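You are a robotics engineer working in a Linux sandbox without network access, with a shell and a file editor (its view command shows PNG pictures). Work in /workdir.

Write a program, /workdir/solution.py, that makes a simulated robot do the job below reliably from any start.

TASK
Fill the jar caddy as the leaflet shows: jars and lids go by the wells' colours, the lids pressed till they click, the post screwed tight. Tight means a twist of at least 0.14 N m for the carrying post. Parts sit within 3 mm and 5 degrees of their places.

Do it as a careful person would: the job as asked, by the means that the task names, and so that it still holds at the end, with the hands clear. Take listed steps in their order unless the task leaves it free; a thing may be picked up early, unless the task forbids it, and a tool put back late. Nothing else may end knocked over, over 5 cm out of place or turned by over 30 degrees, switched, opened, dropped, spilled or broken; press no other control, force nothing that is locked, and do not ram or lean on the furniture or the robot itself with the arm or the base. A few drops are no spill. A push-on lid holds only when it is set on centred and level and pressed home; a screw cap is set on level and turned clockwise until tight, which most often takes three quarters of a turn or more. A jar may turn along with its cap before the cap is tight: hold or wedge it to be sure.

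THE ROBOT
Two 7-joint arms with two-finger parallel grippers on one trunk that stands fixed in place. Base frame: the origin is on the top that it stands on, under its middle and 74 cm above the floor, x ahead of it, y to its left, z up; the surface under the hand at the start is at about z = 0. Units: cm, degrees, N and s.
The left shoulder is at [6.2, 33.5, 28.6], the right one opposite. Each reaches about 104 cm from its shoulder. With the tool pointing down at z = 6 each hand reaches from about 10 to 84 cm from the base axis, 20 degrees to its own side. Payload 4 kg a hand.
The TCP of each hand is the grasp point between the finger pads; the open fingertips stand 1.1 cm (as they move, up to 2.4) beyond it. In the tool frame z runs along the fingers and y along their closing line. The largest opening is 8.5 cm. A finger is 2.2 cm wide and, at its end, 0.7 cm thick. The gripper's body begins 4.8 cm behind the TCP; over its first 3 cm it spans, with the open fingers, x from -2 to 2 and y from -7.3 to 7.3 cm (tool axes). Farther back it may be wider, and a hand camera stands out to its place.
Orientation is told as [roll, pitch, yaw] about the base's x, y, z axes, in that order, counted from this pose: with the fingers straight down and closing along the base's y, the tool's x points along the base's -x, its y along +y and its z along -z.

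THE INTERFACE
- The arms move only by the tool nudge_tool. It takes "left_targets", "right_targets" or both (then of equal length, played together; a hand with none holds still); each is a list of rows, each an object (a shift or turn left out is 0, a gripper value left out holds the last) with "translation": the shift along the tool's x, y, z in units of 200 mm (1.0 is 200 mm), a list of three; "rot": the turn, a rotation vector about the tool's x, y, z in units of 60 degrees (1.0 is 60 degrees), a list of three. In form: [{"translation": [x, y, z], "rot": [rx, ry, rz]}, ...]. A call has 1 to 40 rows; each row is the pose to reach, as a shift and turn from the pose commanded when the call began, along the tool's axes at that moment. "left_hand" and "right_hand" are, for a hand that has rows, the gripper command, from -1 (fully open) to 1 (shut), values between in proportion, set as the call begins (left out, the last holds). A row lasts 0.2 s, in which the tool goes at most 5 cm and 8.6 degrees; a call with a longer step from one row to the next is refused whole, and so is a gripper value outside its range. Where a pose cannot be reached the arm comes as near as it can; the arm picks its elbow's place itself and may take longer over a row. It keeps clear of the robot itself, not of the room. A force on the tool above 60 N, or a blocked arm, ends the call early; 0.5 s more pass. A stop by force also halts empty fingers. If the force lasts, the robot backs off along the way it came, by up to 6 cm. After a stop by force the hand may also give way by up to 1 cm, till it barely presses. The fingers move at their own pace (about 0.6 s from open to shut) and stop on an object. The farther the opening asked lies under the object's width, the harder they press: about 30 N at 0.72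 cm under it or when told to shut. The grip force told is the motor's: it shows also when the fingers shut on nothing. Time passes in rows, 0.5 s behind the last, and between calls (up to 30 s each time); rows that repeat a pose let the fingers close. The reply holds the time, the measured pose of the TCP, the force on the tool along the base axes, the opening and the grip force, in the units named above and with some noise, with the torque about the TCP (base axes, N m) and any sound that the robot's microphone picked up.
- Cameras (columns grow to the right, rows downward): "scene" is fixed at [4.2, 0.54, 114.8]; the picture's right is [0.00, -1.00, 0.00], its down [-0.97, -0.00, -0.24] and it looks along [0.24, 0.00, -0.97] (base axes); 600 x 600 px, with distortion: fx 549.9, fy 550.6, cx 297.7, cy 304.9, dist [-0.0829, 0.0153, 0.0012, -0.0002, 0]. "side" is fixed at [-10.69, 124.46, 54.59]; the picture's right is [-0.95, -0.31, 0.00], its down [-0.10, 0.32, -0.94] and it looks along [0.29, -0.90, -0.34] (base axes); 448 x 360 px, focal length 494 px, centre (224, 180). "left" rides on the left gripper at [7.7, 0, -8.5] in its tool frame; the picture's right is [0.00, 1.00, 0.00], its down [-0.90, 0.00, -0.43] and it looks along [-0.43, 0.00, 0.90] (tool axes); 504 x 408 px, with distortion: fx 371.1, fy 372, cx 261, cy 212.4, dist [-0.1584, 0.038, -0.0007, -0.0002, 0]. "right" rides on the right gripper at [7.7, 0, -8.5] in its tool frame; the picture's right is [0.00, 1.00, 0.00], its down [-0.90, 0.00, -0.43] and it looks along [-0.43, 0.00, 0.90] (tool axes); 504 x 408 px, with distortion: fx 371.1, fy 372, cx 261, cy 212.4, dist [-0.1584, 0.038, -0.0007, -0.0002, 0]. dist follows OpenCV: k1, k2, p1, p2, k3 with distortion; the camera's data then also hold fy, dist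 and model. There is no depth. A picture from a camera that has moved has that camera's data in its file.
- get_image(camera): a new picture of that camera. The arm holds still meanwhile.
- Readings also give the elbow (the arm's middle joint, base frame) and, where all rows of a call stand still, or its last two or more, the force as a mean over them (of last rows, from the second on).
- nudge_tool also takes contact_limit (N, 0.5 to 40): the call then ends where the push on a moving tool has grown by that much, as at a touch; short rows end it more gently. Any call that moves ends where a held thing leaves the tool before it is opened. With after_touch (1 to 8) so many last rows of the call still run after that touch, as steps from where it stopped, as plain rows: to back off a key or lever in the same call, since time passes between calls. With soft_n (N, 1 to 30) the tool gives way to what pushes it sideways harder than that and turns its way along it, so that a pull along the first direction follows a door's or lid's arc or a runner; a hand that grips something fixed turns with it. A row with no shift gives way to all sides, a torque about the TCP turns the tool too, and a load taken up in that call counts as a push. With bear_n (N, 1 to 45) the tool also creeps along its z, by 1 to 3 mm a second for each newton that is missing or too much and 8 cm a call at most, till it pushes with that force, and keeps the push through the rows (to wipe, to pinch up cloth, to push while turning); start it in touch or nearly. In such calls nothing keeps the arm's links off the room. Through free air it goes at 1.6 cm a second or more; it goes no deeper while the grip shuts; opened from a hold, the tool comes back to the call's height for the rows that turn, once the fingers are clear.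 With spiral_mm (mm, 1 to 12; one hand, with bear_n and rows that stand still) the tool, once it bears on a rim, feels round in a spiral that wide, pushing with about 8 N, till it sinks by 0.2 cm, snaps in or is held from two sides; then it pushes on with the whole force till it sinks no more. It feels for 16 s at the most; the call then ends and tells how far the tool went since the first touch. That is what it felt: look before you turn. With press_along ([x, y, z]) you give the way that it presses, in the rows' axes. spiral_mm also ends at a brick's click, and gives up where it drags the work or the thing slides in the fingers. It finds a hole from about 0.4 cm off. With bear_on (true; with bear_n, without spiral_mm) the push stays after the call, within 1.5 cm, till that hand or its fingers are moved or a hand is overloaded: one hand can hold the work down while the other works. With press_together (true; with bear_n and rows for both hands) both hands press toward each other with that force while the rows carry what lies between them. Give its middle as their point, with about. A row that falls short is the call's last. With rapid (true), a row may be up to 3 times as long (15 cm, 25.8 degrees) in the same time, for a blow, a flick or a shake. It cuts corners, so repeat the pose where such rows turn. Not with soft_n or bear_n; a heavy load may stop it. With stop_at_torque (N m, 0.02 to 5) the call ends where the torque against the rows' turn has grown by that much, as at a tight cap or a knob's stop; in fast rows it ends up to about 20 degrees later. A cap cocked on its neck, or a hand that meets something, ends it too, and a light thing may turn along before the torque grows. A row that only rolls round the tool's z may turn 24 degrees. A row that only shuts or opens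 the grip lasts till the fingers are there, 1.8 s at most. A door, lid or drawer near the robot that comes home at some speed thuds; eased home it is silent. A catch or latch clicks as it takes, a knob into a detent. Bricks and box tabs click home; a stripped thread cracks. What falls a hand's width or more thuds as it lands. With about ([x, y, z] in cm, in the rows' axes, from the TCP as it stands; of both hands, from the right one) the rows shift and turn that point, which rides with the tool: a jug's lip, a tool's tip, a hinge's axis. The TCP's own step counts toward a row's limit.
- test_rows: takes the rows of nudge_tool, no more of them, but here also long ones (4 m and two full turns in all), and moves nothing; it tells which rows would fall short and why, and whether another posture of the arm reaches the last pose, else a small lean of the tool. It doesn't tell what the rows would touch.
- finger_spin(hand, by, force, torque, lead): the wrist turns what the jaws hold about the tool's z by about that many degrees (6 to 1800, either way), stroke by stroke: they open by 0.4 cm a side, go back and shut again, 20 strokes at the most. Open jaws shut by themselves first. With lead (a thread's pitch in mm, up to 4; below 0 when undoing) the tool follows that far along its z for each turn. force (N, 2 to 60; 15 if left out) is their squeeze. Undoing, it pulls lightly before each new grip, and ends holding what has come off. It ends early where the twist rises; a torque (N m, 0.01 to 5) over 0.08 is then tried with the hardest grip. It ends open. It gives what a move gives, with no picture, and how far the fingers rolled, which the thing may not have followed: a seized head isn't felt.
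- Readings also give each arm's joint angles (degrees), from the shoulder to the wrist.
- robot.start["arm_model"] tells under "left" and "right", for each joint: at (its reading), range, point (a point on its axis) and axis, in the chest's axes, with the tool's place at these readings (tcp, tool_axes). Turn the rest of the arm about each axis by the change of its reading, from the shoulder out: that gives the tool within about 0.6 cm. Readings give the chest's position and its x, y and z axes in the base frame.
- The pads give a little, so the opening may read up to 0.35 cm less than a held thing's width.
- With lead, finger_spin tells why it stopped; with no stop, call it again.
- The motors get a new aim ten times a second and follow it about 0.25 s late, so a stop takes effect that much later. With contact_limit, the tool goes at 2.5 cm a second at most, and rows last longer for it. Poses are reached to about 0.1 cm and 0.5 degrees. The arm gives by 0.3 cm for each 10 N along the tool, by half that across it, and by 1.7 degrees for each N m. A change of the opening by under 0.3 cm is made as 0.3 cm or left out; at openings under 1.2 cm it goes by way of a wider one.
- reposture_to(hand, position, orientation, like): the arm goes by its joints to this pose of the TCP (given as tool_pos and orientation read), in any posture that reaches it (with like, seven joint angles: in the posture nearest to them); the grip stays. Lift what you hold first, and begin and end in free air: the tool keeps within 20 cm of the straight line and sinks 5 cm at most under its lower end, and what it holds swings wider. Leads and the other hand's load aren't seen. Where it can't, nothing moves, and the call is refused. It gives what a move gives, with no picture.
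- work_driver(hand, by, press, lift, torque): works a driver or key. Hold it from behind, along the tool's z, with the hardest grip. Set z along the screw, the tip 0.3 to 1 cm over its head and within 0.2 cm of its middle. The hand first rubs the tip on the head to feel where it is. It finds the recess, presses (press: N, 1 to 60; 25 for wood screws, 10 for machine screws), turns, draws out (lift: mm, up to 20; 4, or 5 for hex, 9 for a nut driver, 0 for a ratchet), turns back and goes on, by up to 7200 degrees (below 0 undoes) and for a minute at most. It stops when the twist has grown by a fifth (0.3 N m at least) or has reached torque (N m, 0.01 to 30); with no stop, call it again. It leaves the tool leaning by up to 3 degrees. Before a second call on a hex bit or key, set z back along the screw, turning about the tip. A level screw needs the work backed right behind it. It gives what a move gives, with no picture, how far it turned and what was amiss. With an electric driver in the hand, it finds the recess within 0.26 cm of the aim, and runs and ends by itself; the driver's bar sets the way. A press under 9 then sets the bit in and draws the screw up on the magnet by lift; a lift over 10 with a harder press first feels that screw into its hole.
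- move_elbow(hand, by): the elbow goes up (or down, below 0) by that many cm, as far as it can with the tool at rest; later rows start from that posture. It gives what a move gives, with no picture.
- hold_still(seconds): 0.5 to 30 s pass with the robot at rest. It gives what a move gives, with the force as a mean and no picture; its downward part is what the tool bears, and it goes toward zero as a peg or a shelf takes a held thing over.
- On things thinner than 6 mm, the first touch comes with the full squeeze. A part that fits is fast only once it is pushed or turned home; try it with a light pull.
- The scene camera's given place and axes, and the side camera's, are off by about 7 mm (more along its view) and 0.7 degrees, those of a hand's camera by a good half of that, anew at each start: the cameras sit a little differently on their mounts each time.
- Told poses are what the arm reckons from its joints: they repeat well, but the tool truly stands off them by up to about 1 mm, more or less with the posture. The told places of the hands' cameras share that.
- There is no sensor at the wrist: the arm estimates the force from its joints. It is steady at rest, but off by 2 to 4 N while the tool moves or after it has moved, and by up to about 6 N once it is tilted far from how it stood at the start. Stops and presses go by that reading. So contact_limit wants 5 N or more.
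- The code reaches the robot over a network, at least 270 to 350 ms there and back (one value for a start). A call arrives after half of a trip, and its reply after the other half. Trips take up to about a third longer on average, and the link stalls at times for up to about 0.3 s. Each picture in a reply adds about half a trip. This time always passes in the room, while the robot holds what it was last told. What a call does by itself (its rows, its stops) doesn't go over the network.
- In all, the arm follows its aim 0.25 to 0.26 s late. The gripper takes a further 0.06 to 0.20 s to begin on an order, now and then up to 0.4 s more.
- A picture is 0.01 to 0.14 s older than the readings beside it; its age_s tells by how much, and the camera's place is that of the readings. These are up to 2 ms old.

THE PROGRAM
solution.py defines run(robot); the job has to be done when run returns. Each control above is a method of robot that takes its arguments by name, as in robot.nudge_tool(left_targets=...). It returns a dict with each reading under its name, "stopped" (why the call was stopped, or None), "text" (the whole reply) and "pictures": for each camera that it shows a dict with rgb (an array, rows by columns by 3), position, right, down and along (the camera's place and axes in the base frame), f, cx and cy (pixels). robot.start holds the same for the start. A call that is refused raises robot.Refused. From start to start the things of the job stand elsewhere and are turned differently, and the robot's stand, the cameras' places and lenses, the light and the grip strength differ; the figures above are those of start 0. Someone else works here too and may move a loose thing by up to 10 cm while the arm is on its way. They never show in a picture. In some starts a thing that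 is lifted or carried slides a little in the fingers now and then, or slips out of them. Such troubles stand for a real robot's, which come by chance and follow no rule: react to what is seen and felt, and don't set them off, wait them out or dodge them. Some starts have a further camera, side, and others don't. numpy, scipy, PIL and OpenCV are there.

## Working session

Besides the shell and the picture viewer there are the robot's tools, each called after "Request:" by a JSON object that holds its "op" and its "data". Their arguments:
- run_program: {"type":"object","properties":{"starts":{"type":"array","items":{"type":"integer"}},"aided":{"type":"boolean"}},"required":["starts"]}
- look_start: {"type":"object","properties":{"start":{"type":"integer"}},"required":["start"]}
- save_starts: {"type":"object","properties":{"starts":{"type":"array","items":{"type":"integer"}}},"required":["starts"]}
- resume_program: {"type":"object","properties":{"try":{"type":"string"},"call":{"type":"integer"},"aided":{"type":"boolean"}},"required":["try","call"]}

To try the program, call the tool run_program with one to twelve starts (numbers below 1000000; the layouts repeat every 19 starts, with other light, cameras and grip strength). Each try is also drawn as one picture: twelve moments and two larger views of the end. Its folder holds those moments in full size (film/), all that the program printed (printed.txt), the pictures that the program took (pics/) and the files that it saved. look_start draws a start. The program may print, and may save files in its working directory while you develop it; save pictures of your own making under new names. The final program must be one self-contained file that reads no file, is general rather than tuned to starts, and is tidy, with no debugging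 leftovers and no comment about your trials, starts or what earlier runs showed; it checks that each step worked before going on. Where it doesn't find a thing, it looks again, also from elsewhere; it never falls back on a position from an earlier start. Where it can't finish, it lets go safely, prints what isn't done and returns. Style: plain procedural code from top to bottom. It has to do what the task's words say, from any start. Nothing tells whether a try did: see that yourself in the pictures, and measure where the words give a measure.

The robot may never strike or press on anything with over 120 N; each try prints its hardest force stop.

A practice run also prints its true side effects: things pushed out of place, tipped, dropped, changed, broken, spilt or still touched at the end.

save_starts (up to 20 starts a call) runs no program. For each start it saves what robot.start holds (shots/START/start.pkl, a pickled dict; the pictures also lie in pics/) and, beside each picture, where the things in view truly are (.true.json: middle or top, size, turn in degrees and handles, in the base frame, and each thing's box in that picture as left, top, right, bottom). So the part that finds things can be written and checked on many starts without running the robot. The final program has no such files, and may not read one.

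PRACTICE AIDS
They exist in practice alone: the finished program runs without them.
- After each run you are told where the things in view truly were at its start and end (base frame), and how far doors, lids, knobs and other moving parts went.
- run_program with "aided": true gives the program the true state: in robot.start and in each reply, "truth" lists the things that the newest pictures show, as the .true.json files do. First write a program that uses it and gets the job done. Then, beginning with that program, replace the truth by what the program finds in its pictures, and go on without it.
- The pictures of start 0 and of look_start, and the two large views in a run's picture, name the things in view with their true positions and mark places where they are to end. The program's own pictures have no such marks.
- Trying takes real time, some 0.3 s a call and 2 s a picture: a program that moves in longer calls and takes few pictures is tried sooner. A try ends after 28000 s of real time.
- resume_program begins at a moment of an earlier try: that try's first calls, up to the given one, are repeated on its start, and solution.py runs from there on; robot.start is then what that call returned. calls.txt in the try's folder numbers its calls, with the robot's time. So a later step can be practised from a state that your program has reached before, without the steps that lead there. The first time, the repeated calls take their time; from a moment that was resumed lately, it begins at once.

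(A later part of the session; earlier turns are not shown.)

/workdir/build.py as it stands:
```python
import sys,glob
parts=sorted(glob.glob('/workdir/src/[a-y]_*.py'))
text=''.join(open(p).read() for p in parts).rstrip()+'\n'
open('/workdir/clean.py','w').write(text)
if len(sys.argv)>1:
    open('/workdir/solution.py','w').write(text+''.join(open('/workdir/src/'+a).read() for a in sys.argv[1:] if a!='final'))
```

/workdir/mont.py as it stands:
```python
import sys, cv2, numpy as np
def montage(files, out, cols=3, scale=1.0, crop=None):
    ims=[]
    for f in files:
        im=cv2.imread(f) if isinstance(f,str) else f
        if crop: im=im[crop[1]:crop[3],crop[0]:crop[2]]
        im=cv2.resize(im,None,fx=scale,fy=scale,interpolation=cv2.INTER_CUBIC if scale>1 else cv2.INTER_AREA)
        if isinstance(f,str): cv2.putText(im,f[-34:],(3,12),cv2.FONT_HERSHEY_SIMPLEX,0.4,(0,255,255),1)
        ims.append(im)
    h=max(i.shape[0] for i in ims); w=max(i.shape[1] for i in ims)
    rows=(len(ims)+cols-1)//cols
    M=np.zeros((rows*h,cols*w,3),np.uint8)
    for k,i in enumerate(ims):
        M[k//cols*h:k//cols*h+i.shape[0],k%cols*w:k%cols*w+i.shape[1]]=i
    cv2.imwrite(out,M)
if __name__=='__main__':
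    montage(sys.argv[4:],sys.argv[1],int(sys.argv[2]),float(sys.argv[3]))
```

```bash
cd /workdir; sed -n 1,330p src/b_vision.py
```

```text
# ---------------------------------------------------------------- pictures

def camera_pose(picture, mount=None):
    """The camera's place and axes, corrected for how it sits on the hand."""
    mount = STATE['mount'][picture['hand']] if mount is None else mount
    axes = picture['axes']
    return picture['eye'] + axes @ mount[:3], axes @ cv2.Rodrigues(np.radians(mount[3:]))[0]


def project(picture, points, mount=None):
    eye, axes = camera_pose(picture, mount)
    x, y, depth = np.moveaxis((points - eye) @ axes, -1, 0)
    depth = np.maximum(depth, .5)
    x, y = x / depth, y / depth
    k1, k2, p1, p2 = picture['dist'][:4]
    r2 = np.minimum(x * x + y * y, 1.5)
    gain = 1 + (k1 + k2 * r2) * r2 + 2 * (p1 * y + p2 * x)
    (fx, _, cx), (_, fy, cy) = picture['lens'][:2]
    return np.stack([fx * (x * gain + p2 * r2) + cx, fy * (y * gain + p1 * r2) + cy], -1)


def paint_over(mask, picture, points):
    eye, axes = camera_pose(picture)
    points = points[unit(points - eye) @ axes[:, 2] > .5]
    if len(points) > 2:
        cv2.fillConvexPoly(mask, cv2.convexHull(project(picture, points).astype(np.int32)), 0)


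def prepare_picture(raw, hand, opening):
    """A picture with its camera's data and the mask of what the robot itself doesn't hide."""
    u, _, v = np.linalg.svd(np.array([raw['right'], raw['down'], raw['along']], float).T)
    picture = dict(hand=hand, rgb=np.asarray(raw['rgb'], np.float32), eye=np.array(raw['position'], float),
                   axes=u @ v, dist=np.array(raw.get('dist', np.zeros(5)), float), maps={},
                   lens=np.array([[raw['f'], 0, raw['cx']], [0, raw.get('fy', raw['f']), raw['cy']], [0, 0, 1.]]))
    picture['opening'] = opening
    return picture


def open_view(picture, part=None, point=None):
    """Mask of the pixels that show neither the robot nor another part in front of point."""
    mask = np.ones(picture['rgb'].shape[:2], np.uint8)
    eye = picture['eye']
    tool = picture['axes'] @ np.array([[0, 1, 0], np.cross(CAMERA_ALONG, [0, 1, 0]), CAMERA_ALONG])
    for piece in finger_pieces(picture['opening']):
        paint_over(mask, picture, picture['eye'] + (piece - CAMERA_AT) @ tool.T)
    columns = [(shoulder[:2], 5, 32) for shoulder in SHOULDERS.values()] + [((2, 0), 6, 12), ((0, 0), 4, 40)]
    bodies = [np.concatenate([radius * circle(12) + [x, y, z] for z in np.linspace(0, height, 9)])
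              for (x, y), radius, height in columns]
    for other in PARTS.values():
        if other is not part and other['foot'] is not None:
            alike = part is not None and other['colour'] == part['colour'] and part['foot'] is None
            if alike or point is None or np.linalg.norm(mark_of(other) - eye) < np.linalg.norm(point - eye):
                bodies += list(rim_points(other['kind'], other['foot'], other['axis']).reshape(-1, 24, 3))
    for body in bodies:
        paint_over(mask, picture, body)
    return cv2.erode(mask, np.ones((5, 5), np.uint8), borderValue=0)


def find_white(pictures):
    """The gains that make the table before the robot grey and of a standard brightness in a camera's pictures."""
    spots = np.stack(np.meshgrid(np.arange(12, 42, .7), np.arange(-48, 48, .7), 0), -1).reshape(-1, 3)
    pixels = np.concatenate([look_up(picture['rgb'], places)[look_up(open_view(picture), places) > 0]
                             for picture in pictures for places in [project(picture, spots)]])
    glaring = pixels.max(1) >= 250
    usable = pixels[~glaring & (pixels.min(1) > 30)]
    tints = np.log(usable / usable.mean(1, keepdims=True))
    white = np.median(tints, 0)
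    for _ in range(3):
        off = np.linalg.norm(tints - white, axis=1)
        white = np.median(tints[off <= np.percentile(off, 60)], 0)
    levels = np.r_[usable[off < .2].mean(1), pixels[glaring].mean(1)]
    return np.float32(np.exp(white) * np.percentile(levels, 60) / 192)


def ramp(values, low, high):
    return np.clip((values - low) / (high - low), 0, 1)


def paint_map(picture, paint):
    """How much each pixel looks like the paint, from 0 to 1; for 'shade' and 'slate', how dark or like a mat
    it is; for 'edges', a complex number with twice the angle of the slope there."""
    maps = picture['maps']
    if not maps:
        maps['smooth'] = cv2.GaussianBlur(picture['rgb'], (0, 0), .8) / STATE['white'][picture['hand']]
        red, green, blue = cv2.split(maps['smooth'])
        value = np.maximum(np.maximum(red, green), blue) + 20
        a, b = (red - (green + blue) / 2) / value, .866 * (green - blue) / value
        maps['glare'] = 1 + .8 * ramp(cv2.blur(picture['rgb'].max(-1), (3, 3)), 238, 253)
        maps.update(hue=np.degrees(np.arctan2(b, a)), saturation=np.hypot(a, b), shade=-2 * np.log(value))
        maps['slate'] = 2 * maps['shade'] + 6 * np.clip((blue - red) / value, -.1, .2)
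    if paint not in maps:
        shade, saturation = maps['shade'], maps['saturation']
        if paint in PAINTS:
            hue, spread, low, high = PAINTS[paint]
            maps[paint] = np.exp(-(((maps['hue'] - hue + 180) % 360 - 180) / spread / maps['glare']) ** 2) * ramp(saturation, low, high)
        elif paint == 'edges':
            logs = 2 * np.log(maps['smooth'] + 20)
            slopes = (cv2.Sobel(logs, -1, 1, 0) + 1j * cv2.Sobel(logs, -1, 0, 1)) / 8
            doubled = (slopes ** 2).sum(-1) / ((abs(slopes) ** 2).sum(-1) + .006)
            maps[paint] = cv2.GaussianBlur(doubled.real, (0, 0), 1.5) + 1j * cv2.GaussianBlur(doubled.imag, (0, 0), 1.5)
        elif paint == 'metal':
            blurred = cv2.GaussianBlur(shade, (0, 0), 1)
            slope = np.hypot(cv2.Sobel(blurred, -1, 1, 0), cv2.Sobel(blurred, -1, 0, 1)) / 8
            maps[paint] = cv2.GaussianBlur(ramp(slope, .015, .08) * ramp(saturation, .35, .2), (0, 0), 1.5)
        else:
            size = int(np.clip(2400 / picture['eye'][2], 50, 240)) | 1
            kernel, blurred = np.ones((size, size), np.uint8), cv2.GaussianBlur(shade, (0, 0), 3)
            if paint == 'black':
                maps[paint] = ramp(shade - cv2.morphologyEx(blurred, cv2.MORPH_OPEN, kernel), .25, .7) * ramp(shade, -10.1, -9.5)
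            else:
                maps[paint] = ramp(shade - cv2.medianBlur(np.uint8((blurred + 12) * 40), size) / 40 + 12, .7, -.3)
            maps[paint] = np.float32(maps[paint] * ramp(saturation, .3, .15))
    return maps[paint]


def look_up(image, pixels):
    """The image's values at the nearest pixels; its border stands for all that lies outside."""
    return image[np.clip(pixels[..., 1] + .5, 0, image.shape[0] - 1).astype(int),
                 np.clip(pixels[..., 0] + .5, 0, image.shape[1] - 1).astype(int)]


def climb(score, guesses, step, rounds=7, count=300):
    """The best scoring row near the guesses, by trying ever smaller changes of the best ones."""
    random = np.random.default_rng(0)
    for k in range(rounds):
        best = guesses[np.argsort(-score(guesses))[:max(3, 24 - 4 * k)]]
        changes = random.normal(size=(count, len(step))) * step * .68 ** k
        guesses = np.concatenate([best, best[random.integers(len(best), size=count)] + changes])
    scores = score(guesses)
    return guesses[scores.argmax()], scores.max()


def find_edges(picture, mask, outline, reach):
    """Seeks an outline's edges across its line. Gives the points, the pixels found, the normals, their number."""
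    points, tangents, outward, paints = outline
    pixels = project(picture, points)
    normals = unit(project(picture, points + .01 * tangents) - pixels) @ [[0, 1], [-1, 0]]
    normals *= np.sign(dot(normals, project(picture, points + .01 * outward) - pixels) + 1e-9)[:, None]
    scales = picture['lens'][0, 0] / np.linalg.norm(points - picture['eye'], axis=1)
    seen = (look_up(mask, pixels + 2 * normals) & look_up(mask, pixels - 2 * normals)) > 0
    points, pixels, normals, scales, paints = (a[seen] for a in (points, pixels, normals, scales, paints))
    if not seen.any():
        return points, pixels, normals, 0
    spans = np.maximum(reach * scales, 2)[:, None]
    steps = np.arange(-np.ceil(spans.max()) - 4, np.ceil(spans.max()) + 4.1, .5)
    lines = np.float32(pixels[:, None] + steps[:, None] * normals[:, None])
    likeness = np.zeros(lines.shape[:2])
    for paint in set(paints):
        likeness[paints == paint] = look_up(paint_map(picture, paint), lines[paints == paint])
    colours = cv2.remap(picture['maps']['smooth'], lines, None, cv2.INTER_LINEAR, borderMode=cv2.BORDER_REPLICATE)
    slopes = np.linalg.norm(colours[:, 8:-4] - colours[:, 4:-8], axis=-1) * look_up(mask, lines[:, 6:-6])
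    drops = np.clip(likeness[:, :-12] - likeness[:, 12:], 0, 1)
    drops[paints == 'metal'] = 0
    steps = steps[6:-6]
    peaks = (slopes >= np.roll(slopes, 1, 1)) & (slopes >= np.roll(slopes, -1, 1)) & (abs(steps) <= spans)
    merit = np.sqrt(slopes) * (.25 + drops) * np.exp(-.7 * (steps / spans) ** 2) * peaks
    best = merit.argmax(1)[:, None]
    top = np.take_along_axis(slopes, best, 1)
    weights = np.maximum(slopes - .7 * top, 0) * (abs(steps - steps[best]) <= 2) + 1e-12
    shifts = (weights @ steps / weights.sum(1))[:, None]
    found = (merit.max(1) > 0) & (top[:, 0] > 5)
    return points[found], (pixels + shifts * normals)[found], normals[found], seen.sum()


def soften(errors, scale):
    """Residuals whose squares grow only slowly for outliers."""
    return np.sign(errors) * scale * np.sqrt(np.log1p((errors / scale) ** 2))


# ---------------------------------------------------------------- finding the caddy, the mats and the leaflet

def find_flat(pictures, paint, inner, outer, low, high):
    """The pose (x, y, yaw) at which the inner points show most of the paint and the outer ones least."""
    masks = [open_view(picture) for picture in pictures]

    def score(poses):
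        total = count = 0
        for picture, mask in zip(pictures, masks):
            ins, outs = (project(picture, from_flat(poses, local)) for local in (inner, outer))
            seen = look_up(mask, ins) & look_up(mask, outs)
            image = paint_map(picture, paint)
            total = total + seen * np.clip(look_up(image, ins) - look_up(image, outs), -.5, 1)
            count = count + seen
        return (total / (count + .3)).mean(-1)

    guesses = np.random.default_rng(0).uniform(low, high, (3000, 3))
    pose = climb(score, guesses, np.array([2, 2, 6]))[0]
    return climb(score, pose[None], np.array([1, 1, 5]))


def border_pairs(half, height, offsets):
    """Pairs of points inside and outside a rectangle's border."""
    along = np.linspace(-.85, .85, 9)
    places = np.array([p for side in (-1, 1) for t in along for p in ((side, t), (t, side))])
    normals = np.trunc(places)
    return [np.concatenate([np.c_[places * half + sign * offset * normals, np.full(len(places), height)]
                            for offset in offsets]) for sign in (-1, 1)]


def ring_outline(pose):
    around = circle(32)
    local = (WELLS[:, None] + RING_RADIUS * around).reshape(-1, 3)
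    outward = from_flat((0, 0, pose[2]), np.tile(around, (len(WELLS), 1)))
    return from_flat(pose, local), np.cross(UP, outward), outward, np.repeat(ROOM['wells'], len(around))


def ring_likeness(pictures, pose, radii):
    """For each well and each colour, how much of that colour lies round the well."""
    total, count = np.zeros((len(WELLS), len(COLOURS))), np.zeros((len(WELLS), 1))
    local = WELLS[:, None, None] + circle(24)[:, None] * np.array(radii)[:, None]
    for picture in pictures:
        pixels = project(picture, from_flat(pose, local.reshape(-1, 3)).reshape(local.shape))
        seen = look_up(open_view(picture), pixels).min(-1)
        count += seen.sum(1, keepdims=True)
        for k, colour in enumerate(COLOURS):
            total[:, k] += (look_up(paint_map(picture, colour), pixels).max(-1) * seen).sum(1)
    return total / (count + 3)


def fit_caddy(pictures, reaches, calibrate=False):
    """Fits the caddy's pose to its rings, and the cameras' mounts if asked. Gives the share of edges that agree."""
    masks = [open_view(picture) for picture in pictures]
    start = ROOM['caddy']
    for reach in reaches:
        pose = ROOM['caddy']
        edges = [find_edges(picture, mask, ring_outline(pose), reach) for picture, mask in zip(pictures, masks)]

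        def errors(values):
            mounts = dict(zip(HANDS, values[3:].reshape(-1, 6)))
            return np.concatenate([
                dot(project(picture, from_flat(values[:3], to_flat(pose, points)), mounts.get(picture['hand']))
                    - pixels, normals) for picture, (points, pixels, normals, _) in zip(pictures, edges)])

        values = np.concatenate([pose, *STATE['mount'].values()]) if calibrate else pose
        values = least_squares(lambda v: np.r_[soften(errors(v), max(.7, 4 * reach)), (v[:3] - start) * [1, 1, 2], v[3:]],
                               values, max_nfev=12).x
        ROOM['caddy'] = values[:3]
        STATE['mount'].update(zip(HANDS, values[3:].reshape(-1, 6)))
    return (abs(errors(values)) < 1.5).sum() / (sum(edge[3] for edge in edges) + 10)


def find_caddy(pictures):
    """Finds the caddy by its outline and reads the colours of its wells."""
    pose, score = find_flat(pictures, 'any', *border_pairs(CADDY_HALF, CADDY_TOP, (.7, 1.6)), (15, -35, 0), (58, 35, 180))
    if score < .25:
        return False
    radii = (2, 2.3, 2.55, 2.8, 3.1)
    if 'wells' in ROOM:
        order = [COLOURS.index(colour) for colour in ROOM['wells']]
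        pose = max((pose, pose + [0, 0, 180]), key=lambda p: ring_likeness(pictures, p, radii)[:, order].trace())
    else:
        likeness = ring_likeness(pictures, pose, radii)
        ROOM['wells'] = [COLOURS[k] for k in linear_sum_assignment(-likeness)[1]]
    ROOM['caddy'] = pose
    return True


def find_furniture(pictures):
    """Finds the two mats beside the caddy and the leaflet behind it."""
    pairs = border_pairs(MAT_HALF, MAT_TOP, (.3, .7, 1.4))
    ROOM['mats'] = []
    for hand, side in HANDS.items():
        own = [picture for picture in pictures if picture['hand'] == hand]
        near, far = sorted(ROOM['caddy'][1] + side * np.array([18, 44]))
        pose, score = find_flat(own, 'slate', *pairs, (26, near, -18), (44, far, 18))
        if score > .3:
            ROOM['mats'].append(pose)
    drawings = [(15, 6.2), (5, 6), (-5, 7.5), (-15, 7.1), (15, 20.3), (5, 20.2), (-5, 20.2), (-15, 20.2)]
    shifts = [((0, 0), (0, -4.6)), ((-2.5, -.5), (-2.5, -4.6)), ((2.5, .3), (2.5, -3.8)),
              ((2, .8), (2, 4.4)), ((-2.5, .3), (-2.5, 4.4)), ((3, 0), (5, -1.5)), ((-3, -.5), (-5, 1.5))]
    inked, blank = (np.array([(up + shift[k][1]) * LEAFLET_SLOPE + [0, across + shift[k][0], 0]
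                              for across, up in drawings for shift in shifts]) for k in (0, 1))
    ahead = [picture for picture in pictures if picture['axes'][0, 2] > .05]
    ROOM['leaflet'] = find_flat(ahead, 'shade', inked, blank, (42, -28, -15), (64, 28, 15))[0]


# ---------------------------------------------------------------- finding the parts

def paint_of(part, paint):
    return {'own': part['colour'], 'filling': FILLINGS.get(part['colour'])}.get(paint, paint)


@cache
def outline_table(kind):
    """Sample places on a part's rims and flanks: station, radius, direction, side of the body, kind of edge, paint."""
    samples = [(station, radius, way, side, end, paint)
               for station, radius, paint, side, end in SHAPES[kind]['rims'] for way in circle(int(16 * radius))]
    samples += [(low + share * (high - low), r_low + share * (r_high - r_low), (0, side, 0), 0, 'flank', paint)
                for low, r_low, high, r_high, paint in SHAPES[kind]['sides']
                for side in (-1, 1) for share in np.linspace(0, 1, 5)]
    return [np.array(column) for column in zip(*samples)]


def outline_points(kind, away, level, step=1):
    """For eyes at (away, 0, level) in a part's axes: its edges' points, tangents, outward directions, and which show."""
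    stations, radii, ways, sides, ends, _ = (column[::step] for column in outline_table(kind))
    away, rise, flank = away[:, None], level[:, None] - stations, ends == 'flank'
    ways = unit(ways + (flank * radii / np.sqrt(np.maximum(away ** 2 - radii ** 2, .1)))[..., None] * [1, 0, 0])
    near = (away * ways[..., 0] - radii) / np.hypot(away, rise)
    end_shows = (rise * sides < 0) & (ends != 'band')
    from_end = np.select([ends == 'body', ends == 'sunk', ends == 'mouth', ends == 'bevel'],
                         [near < -.03, near < .15, near > .25, (near > .25) & (np.hypot(away, rise) < 17)], True)
    shows = np.where(end_shows, from_end, (near > .08) & ~np.isin(ends, ('mouth', 'bevel', 'hole')))
    shows = np.where(flank, (away > 1.3 * radii) & (away > .25 * abs(rise)), shows)
    tangents = np.where(flank[:, None], UP, ways[..., [1, 0, 2]] * [-1, 1, 0])
    outward = np.where((flank | end_shows)[..., None], ways, -sides[:, None] * UP)
    return radii[:, None] * ways + stations[:, None] * UP, tangents, outward, shows


@cache
def face_points(kind):
    """Sample points of a part's faces, with their normals, weights and paints."""
    samples = []
    for low, r_low, high, r_high, paint, weight in SHAPES[kind]['faces']:
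        length = np.hypot(high - low, r_high - r_low)
        shares = (np.arange(np.ceil(length / 1.2)) + .5) / np.ceil(length / 1.2)
        for share in shares:
            radius = r_low + share * (r_high - r_low)
            around = circle(10 if radius > .8 else 6)
            for outward in around[around[:, 0] > (-2 if abs(r_high - r_low) > .5 else .2)]:
                samples.append((radius * outward + (low + share * (high - low)) * UP,
                                ((high - low) * outward + (r_low - r_high) * UP) / length,
                                weight * radius * length / len(shares) / len(around), paint))
    return [np.array(column) for column in zip(*samples)]


def part_scores(part, views, feet, axes):
    """For poses of a part: how well the views show its colours there, and how well its outline."""
    local, normals, areas, paints = face_points(part['kind'])
    totals, shown = 0, .15
```

```bash
cd /workdir; sed -n 330,631p src/b_vision.py
```

```text
    totals, shown = 0, .15
    for picture, mask in views:
        eye = camera_pose(picture)[0]
        frames = np.swapaxes(frame_about(axes, eye - feet), 1, 2)
        away, _, level = dot(frames, (eye - feet)[:, None]).T
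        weights = areas * np.maximum(dot(normals, unit(np.c_[away, 0 * away, level][:, None] - local)), 0)
        pixels = project(picture, feet[:, None] + local @ frames)
        seen = weights * look_up(mask, pixels)
        likeness = np.zeros(seen.shape)
        for paint in set(paints):
            likeness[:, paints == paint] = look_up(paint_map(picture, paint_of(part, paint)), pixels[:, paints == paint])
        points, tangents, _, shows = outline_points(part['kind'], away, level, 3)
        pixels, ahead = (project(picture, feet[:, None] + p @ frames) for p in (points, points + .01 * tangents))
        shows = shows * look_up(mask, pixels)
        crisp = -(look_up(paint_map(picture, 'edges'), pixels) * (unit(ahead - pixels) @ [1, -1j]) ** 2).real
        weight = (seen.sum(1) / (weights.sum(1) + 1e-9)) ** 2 * np.minimum(40 / np.hypot(away, level), 1)
        totals += weight * np.array([dot(seen, likeness) / (seen.sum(1) + 1e-9), dot(shows, crisp) / (shows.sum(1) + 1)])
        shown += weight
    return np.maximum(totals / shown, 0) if views else np.zeros((2, len(feet)))


def ground_gap(kind, feet, axes):
    points = rim_points(kind, feet, axes, 8)
    return (points[..., 2] - ground_height(points)).min(-1)


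def unrest(kind, feet, axes):
    """A penalty for poses that sink into what is under them or float above it."""
    gap = ground_gap(kind, feet, axes)
    return .12 * np.maximum(-gap - .15, 0) + .09 * np.clip(gap - .3, 0, 3)


def match_score(part, views, feet, axes):
    colour, outline = part_scores(part, views, feet, axes)
    return np.sqrt(colour) * (.3 + outline)


def match_part(part, views, marks, axes, step):
    """The best pose of a part near the guessed ones, by its colours. Gives the score, the foot and the axis."""
    mark = SHAPES[part['kind']]['mark']

    def score(rows):
        axes = unit(rows[:, 3:])
        feet = rows[:, :3] - mark * axes
        return match_score(part, views, feet, axes) - unrest(part['kind'], feet, axes)

    row, best = climb(score, np.c_[marks, axes], step, rounds=6, count=120)
    return best, row[:3] - mark * unit(row[3:]), unit(row[3:])


def part_outline(part, foot, axis, eye):
    """The edges that a part shows to the eye: points, tangents, outward directions and paints."""
    frame = frame_about(axis, eye - foot)
    away, _, level = (eye - foot) @ frame
    points, tangents, outward, shows = (a[0] for a in outline_points(part['kind'], np.array([away]), np.array([level])))
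    ends, paints = outline_table(part['kind'])[-2:]
    steps = np.r_[-1.5:0:.25, .5:12:.4]
    rays = points[:, None] + unit([away, 0, level] - points)[:, None] * steps[:, None]
    for low, r_low, high, r_high, paint, _ in SHAPES[part['kind']]['faces']:
        radii = np.interp(rays[..., 2], (low, high), (r_low, r_high), left=0, right=0)
        inside = np.hypot(rays[..., 0], rays[..., 1]) < radii - .06
        shows &= ~(inside & ((steps > 0) | ((ends == 'body') & (paints == paint))[:, None])).any(1)
    if part['placed']:
        shows &= (foot + points @ frame.T)[:, 2] > CADDY_TOP
    paints = np.array([paint_of(part, paint) for paint in paints])
    return tuple(a[shows] for a in (foot + points @ frame.T, tangents @ frame.T, outward @ frame.T, paints))


def fit_part(part, views, foot, axis, freedom):
    """Fits a part's pose to its edges, by the shifts and turns that are the rows of freedom.

    Gives the share of edges that agree, the foot and the axis.
    """
    pivot = foot + SHAPES[part['kind']]['mark'] * axis
    values = np.zeros(len(freedom))

    def moved(points, values, inverse=False):
        shift, turn = np.split(values @ freedom, 2)
        turn = cv2.Rodrigues(turn / 4)[0]
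        return (points - pivot - shift) @ turn + pivot if inverse else (points - pivot) @ turn.T + pivot + shift

    for reach in (.45, .3, .2, .12, .12):
        base, tip = moved(np.array([foot, foot + axis]), values)
        edges = [find_edges(picture, mask, part_outline(part, base, tip - base, camera_pose(picture)[0]), reach)
                 for picture, mask in views]
        fixed = [moved(edge[0], values, inverse=True) for edge in edges]

        def errors(values):
            return np.concatenate([dot(project(picture, moved(points, values)) - edge[1], edge[2]) / grain(picture, pivot)
                                   for (picture, _), points, edge in zip(views, fixed, edges)])

        values = least_squares(lambda v: np.r_[soften(errors(v), max(.8, 6 * reach)), v], values, max_nfev=10).x
    base, tip = moved(np.array([foot, foot + axis]), values)
    return (abs(errors(values)) < 1.3).sum() / (sum(edge[3] for edge in edges) + 5), base, tip - base


def grain(picture, point):
    """The pixels by which an edge at this point may well be off."""
    return max(1, 28 / np.linalg.norm(point - picture['eye']))


def views_of(part, pictures, point):
    """The pictures that have the point in their field, each with its mask."""
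    inside = [picture for picture in pictures
              if (abs(project(picture, point) - picture['lens'][:2, 2]) < picture['lens'][:2, 2] + 20).all()]
    return [(picture, open_view(picture, part, point)) for picture in inside]


def strayed(points):
    """Whether points lie where a part only gets by accident: on the caddy or far out to the side."""
    return (inside_by(ROOM['caddy'], CADDY_HALF, points) > 0) | (abs(points[..., 1] - layout_middle()) > 61)


def colour_spots(part, pictures, anywhere):
    """The places over the table at which the pictures agree best on a crisp patch of the part's colour."""
    across = layout_middle() + (np.arange(-90, 91) if anywhere else np.arange(-61, 62))
    spots = np.meshgrid(np.arange(-6, 72), across, SHAPES[part['kind']]['heights'])
    spots = np.stack(spots, -1).reshape(-1, 3)
    spots = spots[spots[:, 2] > ground_height(spots) + .5]
    sheet = [up * LEAFLET_SLOPE + [0, across, 0] for up in (2, 10, 20, 30) for across in range(-21, 22, 6)]
    total, count = np.zeros(len(spots)), np.zeros(len(spots))
    for picture in pictures:
        mask = open_view(picture, part)
        paint_over(mask, picture, from_flat(ROOM['leaflet'], sheet))
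        if not anywhere:
            paint_over(mask, picture, from_flat(ROOM['caddy'], box_points((-13.5, -7.7, 0), (13.5, 7.7, CADDY_TOP), 5)))
        image, width = paint_map(picture, part['colour']) * mask, 500 / picture['eye'][2]
        patch = cv2.blur(image, (int(3 * width),) * 2) - .7 * cv2.blur(image, (int(7 * width),) * 2)
        patch *= cv2.blur(abs(paint_map(picture, 'edges')) * mask, (int(4 * width),) * 2) ** 2
        pixels = project(picture, spots)
        total += look_up(np.maximum(patch, 0) ** (1 / 3) * mask, pixels)
        count += look_up(mask, pixels)
    merit, chosen = total / (count + 1) / (1 + .02 * spots[:, 2] + .7 * strayed(spots)), []
    while len(chosen) < 10 and merit.max() > .04:
        chosen.append(spots[merit.argmax()])
        merit[np.linalg.norm(spots[:, :2] - chosen[-1][:2], axis=1) < 2.5] = 0
    return chosen


def wrong_way_round(views, foot, axis):
    """Whether a lid shows its hollow, which is darker than the rim, where its top should be, or the reverse."""
    radii = np.array([1.2, 1.4, 1.55, 1.7, 1.8, 1.95, 2.05])
    rings = (circle(24) @ frame_about(axis).T)[:, None] * radii[:, None]
    vote = 0
    for picture, mask in views:
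        sight = camera_pose(picture)[0] - foot - LID_HEIGHT / 2 * axis
        facing = unit(sight) @ axis
        pixels = project(picture, foot + LID_HEIGHT * (facing > 0) * axis + rings)
        shades = look_up(paint_map(picture, 'shade'), pixels)[look_up(mask, pixels).min(1) > 0]
        if len(shades) > 7 and abs(facing) > .25:
            hollow = np.median(shades[:, :5].max(1) - shades[:, 5:].min(1))
            limit = .2 + 4 / np.linalg.norm(sight)
            vote += np.clip(hollow - limit, -.3, .3) * facing / np.linalg.norm(sight)
    return vote > 0


def judge_pose(part, views, foot, axis, freedom=np.eye(6), resting=True):
    """Fits a guessed pose to the edges. Gives how sure the result is (1 for a plain sight), the foot and the axis."""
    agreed, foot, axis = fit_part(part, views, foot, axis, freedom)
    if part['kind'] == 'lid' and wrong_way_round(views, foot, axis):
        agreed, foot, axis = fit_part(part, views, foot + LID_HEIGHT * axis, -axis, freedom)
    sure = agreed * np.sqrt(part_scores(part, views, foot[None], axis[None])[0, 0])
    return (sure - resting * unrest(part['kind'], foot, axis)) / SHAPES[part['kind']]['plain'], foot, axis


def pose_at(part, views, spot, spread=1.):
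    """Tries a part standing, lying and leaning near a spot. Gives the best sureness, foot and axis."""
    leaning = [np.cos(slant) * UP + np.sin(slant) * circle(12) for slant in (.35, .7, 1.1)]
    families = [(UP[None], 300, (0, 0, 0)), (circle(36), 900, (.15, .15, .04)), (np.vstack(leaning), 600, (.15, .15, .1))]
    mark, best = SHAPES[part['kind']]['mark'], (0, None, None)
    for rank, (axes, count, turn) in enumerate(families):
        axes = np.resize(axes, (int(count * spread ** 3), 3))
        marks = spot + np.random.default_rng(0).normal(size=axes.shape) * [spread, spread, .7]
        marks[:, 2] -= ground_gap(part['kind'], marks - mark * axes, axes) * (np.arange(len(axes)) % 5 > 0)
        score, foot, axis = match_part(part, views, marks, axes, np.r_[.6, .6, .4, turn])
        if score < .25:
            continue
        poses = [(foot, axis), (foot + 2 * mark * axis, -axis)]
        for pose in poses[:2 if part['kind'] == 'jar' else 1]:
            sure, foot, axis = judge_pose(part, views, *pose)
            best = max(best, (sure - .03 * rank, foot, axis), key=lambda match: match[0])
        if best[0] > .9:
            break
    return best


def lying_pose(kind, foot, axis):
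    """The pose in which a part that lies this way rests on the ground, across a mat's edge if need be."""
    stations, radii = np.array([(station, radius) for low, high, radius in SHAPES[kind]['solids']
                                for station in np.linspace(low + .2, high - .3, 14)]).T
    level = unit(axis * [1, 1, 0])
    heights = ground_height(foot + stations[:, None] * level) + radii
    slopes = np.arange(-.4, .4, .005)[:, None]
    feet = (heights - slopes * stations).max(1)
    best = (feet + slopes[:, 0] * stations[-1] / 2).argmin()
    return np.r_[foot[:2], feet[best]], unit(level + slopes[best] * UP)


def is_propped(part, foot, axis):
    """Whether the ground or another part holds up the high side of a part that leans."""
    points = rim_points(part['kind'], foot, axis, 24)
    gaps = points[:, 2] - ground_height(points)
    gaps = np.min([gaps - gaps.min()] + [solid_distance(other, points) for other in PARTS.values()
                                         if other is not part and other['foot'] is not None], axis=0)
    aside = (points - points.mean(0))[:, :2]
    return (gaps[aside @ aside[points[:, 2].argmin()] < 0] < .4).any()


def settle(part, views, sure, foot, axis):
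    """Takes a part to stand or lie on the ground if that fits the views as well as the pose found."""
    tilt, kind = angle_between(axis, UP), part['kind']
    mark = foot + SHAPES[kind]['mark'] * axis
    if abs(tilt - 90) > 65:
        flat = np.sign(axis[2]) * UP
        base = mark - SHAPES[kind]['mark'] * flat
        rises = ground_height(mark + circle(8)) - rim_points(kind, base, flat)[:, 2].min()
        base = base + rises[abs(rises).argmin()] * UP
    elif abs(tilt - 90) < 20:
        base, flat = lying_pose(kind, foot, axis)
    else:
        return sure, foot, axis
    rise = (base + SHAPES[kind]['mark'] * flat - mark)[2]
    if abs(rise) > (1.5 if len(views) == 1 else .7):
        return sure, foot, axis
    if len(views) == 1:
        ray = mark - camera_pose(views[0][0])[0]
        base = base + rise * (ray / ray[2] - UP)
    match = judge_pose(part, views, base, flat, SLIDING)
    leeway = .03 if angle_between(axis, flat) > 6 and is_propped(part, foot, axis) else .3
    return match if match[0] > sure - leeway else (sure, foot, axis)


def track_part(part, pictures):
    """Measures a part's pose anew, starting from where it was. Gives the sureness, the foot and the axis."""
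    views = views_of(part, pictures, mark_of(part))
    if not views:
        return 0, None, None
    match = judge_pose(part, views, part['foot'], part['axis'], .3 * SLIDING)
    if match[0] < .7:
        other = pose_at(part, views, mark_of(part), 1.2)
        if other[0] > max(match[0] + .15, .3):
            return settle(part, views, *other)
    return match


def share_in_view(part, picture):
    points = rim_points(part['kind'], part['foot'], part['axis'])
    return look_up(open_view(picture, part, mark_of(part)), project(picture, points)).mean()


def detect_part(part, pictures, spread):
    """The most likely pose of a part in the pictures. Gives the sureness, the foot and the axis."""
    best = (0, None, None)
    for spot in colour_spots(part, pictures, anywhere=spread > 1 and part['searches'] > 0):
        if best[0] < .8:
            sure, foot, axis = pose_at(part, views_of(part, pictures, spot), spot, spread)
            best = max(best, (sure - .15 * strayed(spot), foot, axis), key=lambda match: match[0])
    return best


def find_parts(pictures, least):
    """Looks in the pictures for all parts whose place isn't known; the plain ones claim their places first."""
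    for needed, spread in ((.7, 1), (least, 1.8)):
        for part in sorted(PARTS.values(), key=lambda part: ('lid', 'post', 'jar').index(part['kind'])):
            if part['foot'] is None:
                sure, foot, axis = detect_part(part, pictures, spread)
                if sure > needed:
                    _, part['foot'], part['axis'] = settle(part, views_of(part, pictures, foot), sure, foot, axis)
    for kind in ('jar', 'lid'):
        sort_colours([part for part in PARTS.values() if part['kind'] == kind and part['foot'] is not None
                      and not part['placed']], pictures)


def sort_colours(parts, pictures):
    """Deals out the poses found among parts of one kind so that their colours match best on the whole."""
    poses = [(part['foot'], part['axis'], views_of(part, pictures, mark_of(part))) for part in parts]
    likeness = [[part_scores(part, views, foot[None], axis[None])[0, 0] + .05 * (foot is part['foot'])
                 for foot, axis, views in poses] for part in parts]
    for part, k in zip(parts, linear_sum_assignment(-np.reshape(likeness, (len(parts),) * 2))[1]):
        part['foot'], part['axis'], _ = poses[k]


def solid_distance(part, points):
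    along = (points - part['foot']) @ part['axis']
    across = np.sqrt(np.maximum(dot(points - part['foot'], points - part['foot']) - along ** 2, 0))
    return np.min([corner_distance(abs(along - (low + high) / 2) - (high - low) / 2, across - radius)
                   for low, high, radius in SHAPES[part['kind']]['solids']], axis=0)


def corner_distance(*gaps):
    """The distance from a body, given how far a point lies beyond each of its faces."""
    return np.sqrt(sum(np.maximum(gap, 0) ** 2 for gap in gaps)) + np.minimum(np.max(gaps, axis=0), 0)


def list_parts():
    PARTS.clear()
    for kind, colour in [(kind, colour) for kind in ('jar', 'lid') for colour in COLOURS] + [('post', 'wood')]:
        name = 'post' if kind == 'post' else f'{colour} {kind}'
        PARTS[name] = dict(name=name, kind=kind, colour=colour, foot=None, axis=None, placed=False,
                           fast=False, last=None, searches=0)
```

```bash
cd /workdir; python build.py final; python -c "import ast;ast.parse(open('solution.py').read())"; wc solution.py; ls runs
```

```text
 1651 10407 82144 solution.py
002_start0
003_start0
004_start0
005_start0
006_start0
007_start0
008_start0
009_start0
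010_start0
011_start19
011_start29
012_start20
012_start21
012_start22
012_start23
012_start24
012_start25
012_start26
012_start27
012_start28
012_start30
013_start31
013_start32
013_start33
013_start34
013_start35
013_start36
013_start37
013_start38
013_start48
014_start0
014_start33
015_start1
015_start2
015_start3
015_start4
015_start5
015_start6
016_start20
016_start21
016_start26
016_start30
016_start4
016_start6
```

Request:
{"op": "run_program", "data": {"starts": [39,40]}}

```text
start 39: the program ran to its end; ended at 1247 s after 481 calls; force stops 0; side effects: none; picture: runs/017_start39/film.png
truly, at the start (base frame, cm): jar caddy middle [40.1, 5.7, 2.3], turned 89.0 degrees; caper jar middle [38.1, 55.6, 2.1], turned 179.0 degrees; pistachio jar middle [46.1, 36.8, 3.8], turned -91.0 degrees; lemon zest jar middle [24.4, 46.0, 3.8], turned -170.0 degrees; chilli jar middle [34.7, 24.2, 3.8], turned 94.0 degrees; garlic jar middle [26.3, 34.1, 3.8], turned -81.0 degrees; pepper jar middle [47.7, 25.3, 3.8], turned -77.0 degrees; salt jar middle [34.5, 36.2, 3.8], turned 106.0 degrees; cumin jar middle [24.5, 26.4, 3.8], turned -138.0 degrees; teal lid middle [32.6, -34.6, 1.6], turned 87.0 degrees; green lid middle [13.4, -22.9, 0.8], turned -17.0 degrees; yellow lid middle [46.5, -20.5, 1.6], turned 46.0 degrees; red lid middle [22.4, -15.0, 1.4], turned -58.0 degrees; purple lid middle [47.1, -12.5, 1.6], turned -146.0 degrees; black lid middle [38.5, -14.4, 1.6], turned 23.0 degrees; blue lid middle [28.0, -22.2, 1.6], turned 90.0 degrees
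truly, at the end (base frame, cm): jar caddy middle [40.1, 5.7, 2.3], turned 89.0 degrees; caper jar middle [35.9, -3.8, 4.3], turned 25.0 degrees; pistachio jar middle [36.0, 2.6, 4.3], turned -136.0 degrees; lemon zest jar middle [36.2, 9.0, 4.3], turned -110.0 degrees; chilli jar middle [36.3, 15.3, 4.3], turned 78.0 degrees; garlic jar middle [44.1, -4.0, 4.3], turned 158.0 degrees; pepper jar middle [44.2, 2.4, 4.3], turned -107.0 degrees; salt jar middle [44.3, 8.8, 4.3], turned 61.0 degrees; cumin jar middle [44.5, 15.3, 4.3], turned -168.0 degrees; teal lid middle [35.9, -3.8, 7.1], turned 117.0 degrees; green lid middle [36.0, 2.6, 7.1], turned 43.0 degrees; yellow lid middle [36.2, 9.0, 7.1], turned 91.0 degrees; red lid middle [36.3, 15.3, 7.1], turned 133.0 degrees; purple lid middle [44.1, -4.0, 7.1], turned 170.0 degrees; black lid middle [44.2, 2.4, 7.1], turned 25.0 degrees; blue lid middle [44.3, 8.8, 7.1], turned -179.0 degrees
the red lid slipped out
the fingers didn't get hold of the orange lid
The caddy is filled.

start 40: the program ran to its end; ended at 1175 s after 436 calls; force stops 0; side effects: none; picture: runs/017_start40/film.png
truly, at the start (base frame, cm): jar caddy middle [36.5, 7.5, 2.3], turned -90.0 degrees; caper jar middle [40.3, 49.0, 3.8], turned 92.0 degrees; pistachio jar middle [47.9, 38.6, 3.8], turned 56.0 degrees; lemon zest jar middle [26.3, 48.6, 3.8], turned -58.0 degrees; chilli jar middle [33.7, 23.0, 3.6], turned -89.0 degrees; garlic jar middle [19.6, 37.8, 3.0], turned 95.0 degrees; pepper jar middle [47.7, 25.5, 3.8], turned 121.0 degrees; salt jar middle [39.5, 35.7, 3.8], turned 14.0 degrees; cumin jar middle [28.0, 28.7, 3.8], turned -90.0 degrees; teal lid middle [37.0, -30.7, 1.6], turned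 90.0 degrees; green lid middle [28.0, -30.7, 1.6], turned 90.0 degrees; yellow lid middle [47.2, -20.4, 1.6], turned 163.0 degrees; red lid middle [27.0, -10.6, 1.6], turned -168.0 degrees; purple lid middle [46.0, -13.7, 1.6], turned 90.0 degrees; black lid middle [39.0, -14.0, 1.6], turned 160.0 degrees; blue lid middle [16.8, -19.5, 0.8], turned 141.0 degrees
truly, at the end (base frame, cm): jar caddy middle [36.5, 7.5, 2.3], turned -90.0 degrees; caper jar middle [40.6, 17.2, 4.3], turned 33.0 degrees; pistachio jar middle [40.7, 10.7, 4.3], turned 26.0 degrees; lemon zest jar middle [40.6, 4.4, 4.3], turned -177.0 degrees; chilli jar middle [40.7, -2.1, 4.3], turned -118.0 degrees; garlic jar middle [32.5, 17.2, 4.3], turned -11.0 degrees; pepper jar middle [32.4, 10.8, 4.3], turned 90.0 degrees; salt jar middle [32.4, 4.4, 4.3], turned -9.0 degrees; cumin jar middle [32.5, -2.0, 4.3], turned 165.0 degrees; teal lid middle [40.6, 17.2, 7.1], turned 135.0 degrees; green lid middle [40.7, 10.7, 7.1], turned -164.0 degrees; yellow lid middle [40.6, 4.4, 7.1], turned -167.0 degrees; red lid middle [40.7, -2.1, 7.1], turned -150.0 degrees; purple lid middle [32.5, 17.2, 7.1], turned 171.0 degrees; black lid middle [32.4, 10.8, 7.1], turned -124.0 degrees; blue lid middle [32.4, 4.4, 7.1], turned -159.0 degrees
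The caddy is filled.
```

View /workdir/runs/017_start39/film.png

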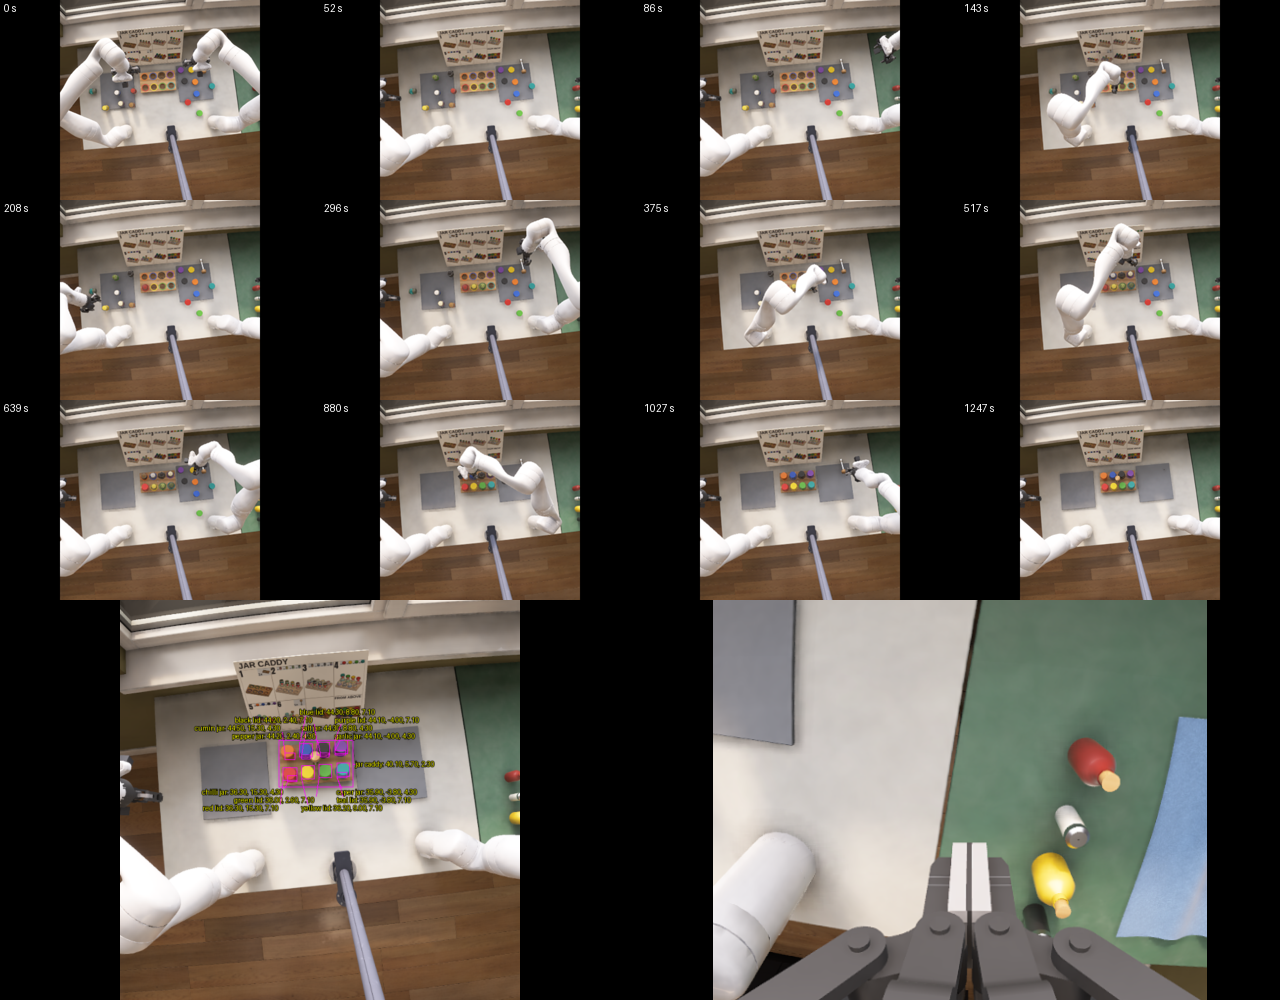

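```bash
cd /workdir; cp solution.py /tmp/solution_017.py; cp -r src /tmp/src_017; for r in 016_start30 016_start4 016_start26; do echo == $r; grep -n "refused" runs/$r/log.txt | cut -c1-250 | head -12; done; sed -n 528,534p runs/016_start30/calls.txt | cut -c1-400; cat rp.py
```

```text
== 016_start30
182:531 1180.1 !! reposture_to reposture_to was refused: it found no way there; nothing moved None
183:531 1180.1 PRINT reposture_to was refused: it found no way there; nothing moved
185:533 1181.7 !! reposture_to reposture_to was refused: it found no way there; nothing moved None
186:533 1181.7 PRINT reposture_to was refused: it found no way there; nothing moved
188:535 1183.2 !! reposture_to reposture_to was refused: it found no way there; nothing moved None
189:535 1183.2 PRINT reposture_to was refused: it found no way there; nothing moved
228:629 1423.0 !! reposture_to reposture_to was refused: it found no way there; nothing moved None
229:629 1423.0 PRINT reposture_to was refused: it found no way there; nothing moved
231:631 1424.6 !! reposture_to reposture_to was refused: it found no way there; nothing moved None
232:631 1424.6 PRINT reposture_to was refused: it found no way there; nothing moved
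348:1011 2490.8 !! reposture_to reposture_to was refused: it found no way there; nothing moved None
349:1011 2490.8 PRINT reposture_to was refused: it found no way there; nothing moved
== 016_start4
174:452 1147.9 !! reposture_to reposture_to was refused: it found no way there; nothing moved None
175:452 1147.9 PRINT reposture_to was refused: it found no way there; nothing moved
177:454 1149.5 !! reposture_to reposture_to was refused: it found no way there; nothing moved None
178:454 1149.5 PRINT reposture_to was refused: it found no way there; nothing moved
189:475 1204.0 !! reposture_to reposture_to was refused: it found no way there; nothing moved None
190:475 1204.0 PRINT reposture_to was refused: it found no way there; nothing moved
233:596 1482.0 !! reposture_to reposture_to was refused: it found no way there; nothing moved None
234:596 1482.0 PRINT reposture_to was refused: it found no way there; nothing moved
== 016_start26
170:460 1060.8 !! reposture_to reposture_to was refused: it found no way there; nothing moved None
171:460 1060.8 PRINT reposture_to was refused: it found no way there; nothing moved
528 1176.6 s nudge_tool
529 1178.6 s nudge_tool
530 1180.1 s nudge_tool
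531 1181.7 s nudge_tool
532 1183.2 s nudge_tool
533 1185.3 s nudge_tool
534 1192.2 s reposture_to
import os
os.environ['OMP_NUM_THREADS']='1'; os.environ['OPENBLAS_NUM_THREADS']='1'
import pickle, copy, glob, numpy as np, cv2, time, sys
from PIL import Image
import clean as C
from mont import montage
np.set_printoptions(precision=2,suppress=True,linewidth=200)
JAR=dict(zip(C.COLOURS,['chilli','lemon zest','pistachio','caper','cumin','salt','pepper','garlic']))
def tname(p): return JAR[p['colour']]+' jar' if p['kind']=='jar' else p['name']
_c={}
def pics(run):
    if run not in _c: _c[run]={p['call']:p for p in pickle.load(open(f'runs/{run}/pics.pkl','rb'))}
    return _c[run]
def picture(run,call):
    d=pics(run)[call]
    files=sorted((f for f in glob.glob(f'runs/{run}/pics/*.png') if '/000_' not in f),key=lambda f:int(f.split('/')[-1].split('_')[0]))
    rgb=np.array(Image.open(files[list(pics(run)).index(call)]).convert('RGB'))
    return C.prepare_picture(dict(d['raw'],rgb=rgb),d['hand'],d['opening'])
def state(run,call):
    d=pics(run)[call]
    P,held=copy.deepcopy((d['PARTS'],d['held']))
    C.PARTS.clear(); C.PARTS.update(P); C.ROOM.clear(); C.ROOM.update(copy.deepcopy(d['ROOM']))
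    if held: held['part']=C.PARTS[held['part']['name']]
    h=d['hand']; p,a=d['pose']
    C.STATE.update(mount=copy.deepcopy(d['mount']),white=d['white'],held=held,shunned=[],parked=set(),
        readings={h+'_tool_pos':p,h+'_orientation':C.Rotation.from_matrix(a@C.TOOL_DOWN).as_euler('xyz',degrees=True),h+'_grip_width':d['opening']})
    return picture(run,call),d
def terr(d,part,foot,axis):
    t=d['truth'].get(tname(part))
    if not t or foot is None: return None
    return foot+axis*C.SHAPES[part['kind']]['solids'][0][1]/2-t['centre']
def overlay(pic,items,s=1,at=None,half=100):
    im=cv2.resize(np.uint8(pic['rgb'][:,:,::-1]),None,fx=s,fy=s,interpolation=cv2.INTER_CUBIC)
    cols=[(255,255,0),(255,0,255),(0,255,0),(0,0,255)]
    for k,it in enumerate(items):
        X=C.part_outline(*it,C.camera_pose(pic)[0])[0] if isinstance(it,tuple) else it
        for u in C.project(pic,X):
            if abs(u).max()<2000: cv2.circle(im,tuple(np.int32(((u+.5)*s-.5)*16)),8 if s<2 else 20,cols[k%4],-1,cv2.LINE_AA,4)
    if at is not None:
        u=np.clip(C.project(pic,at),half,[504-half,408-half]).astype(int); im=im[(u[1]-half)*s:(u[1]+half)*s,(u[0]-half)*s:(u[0]+half)*s]
    return im
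```

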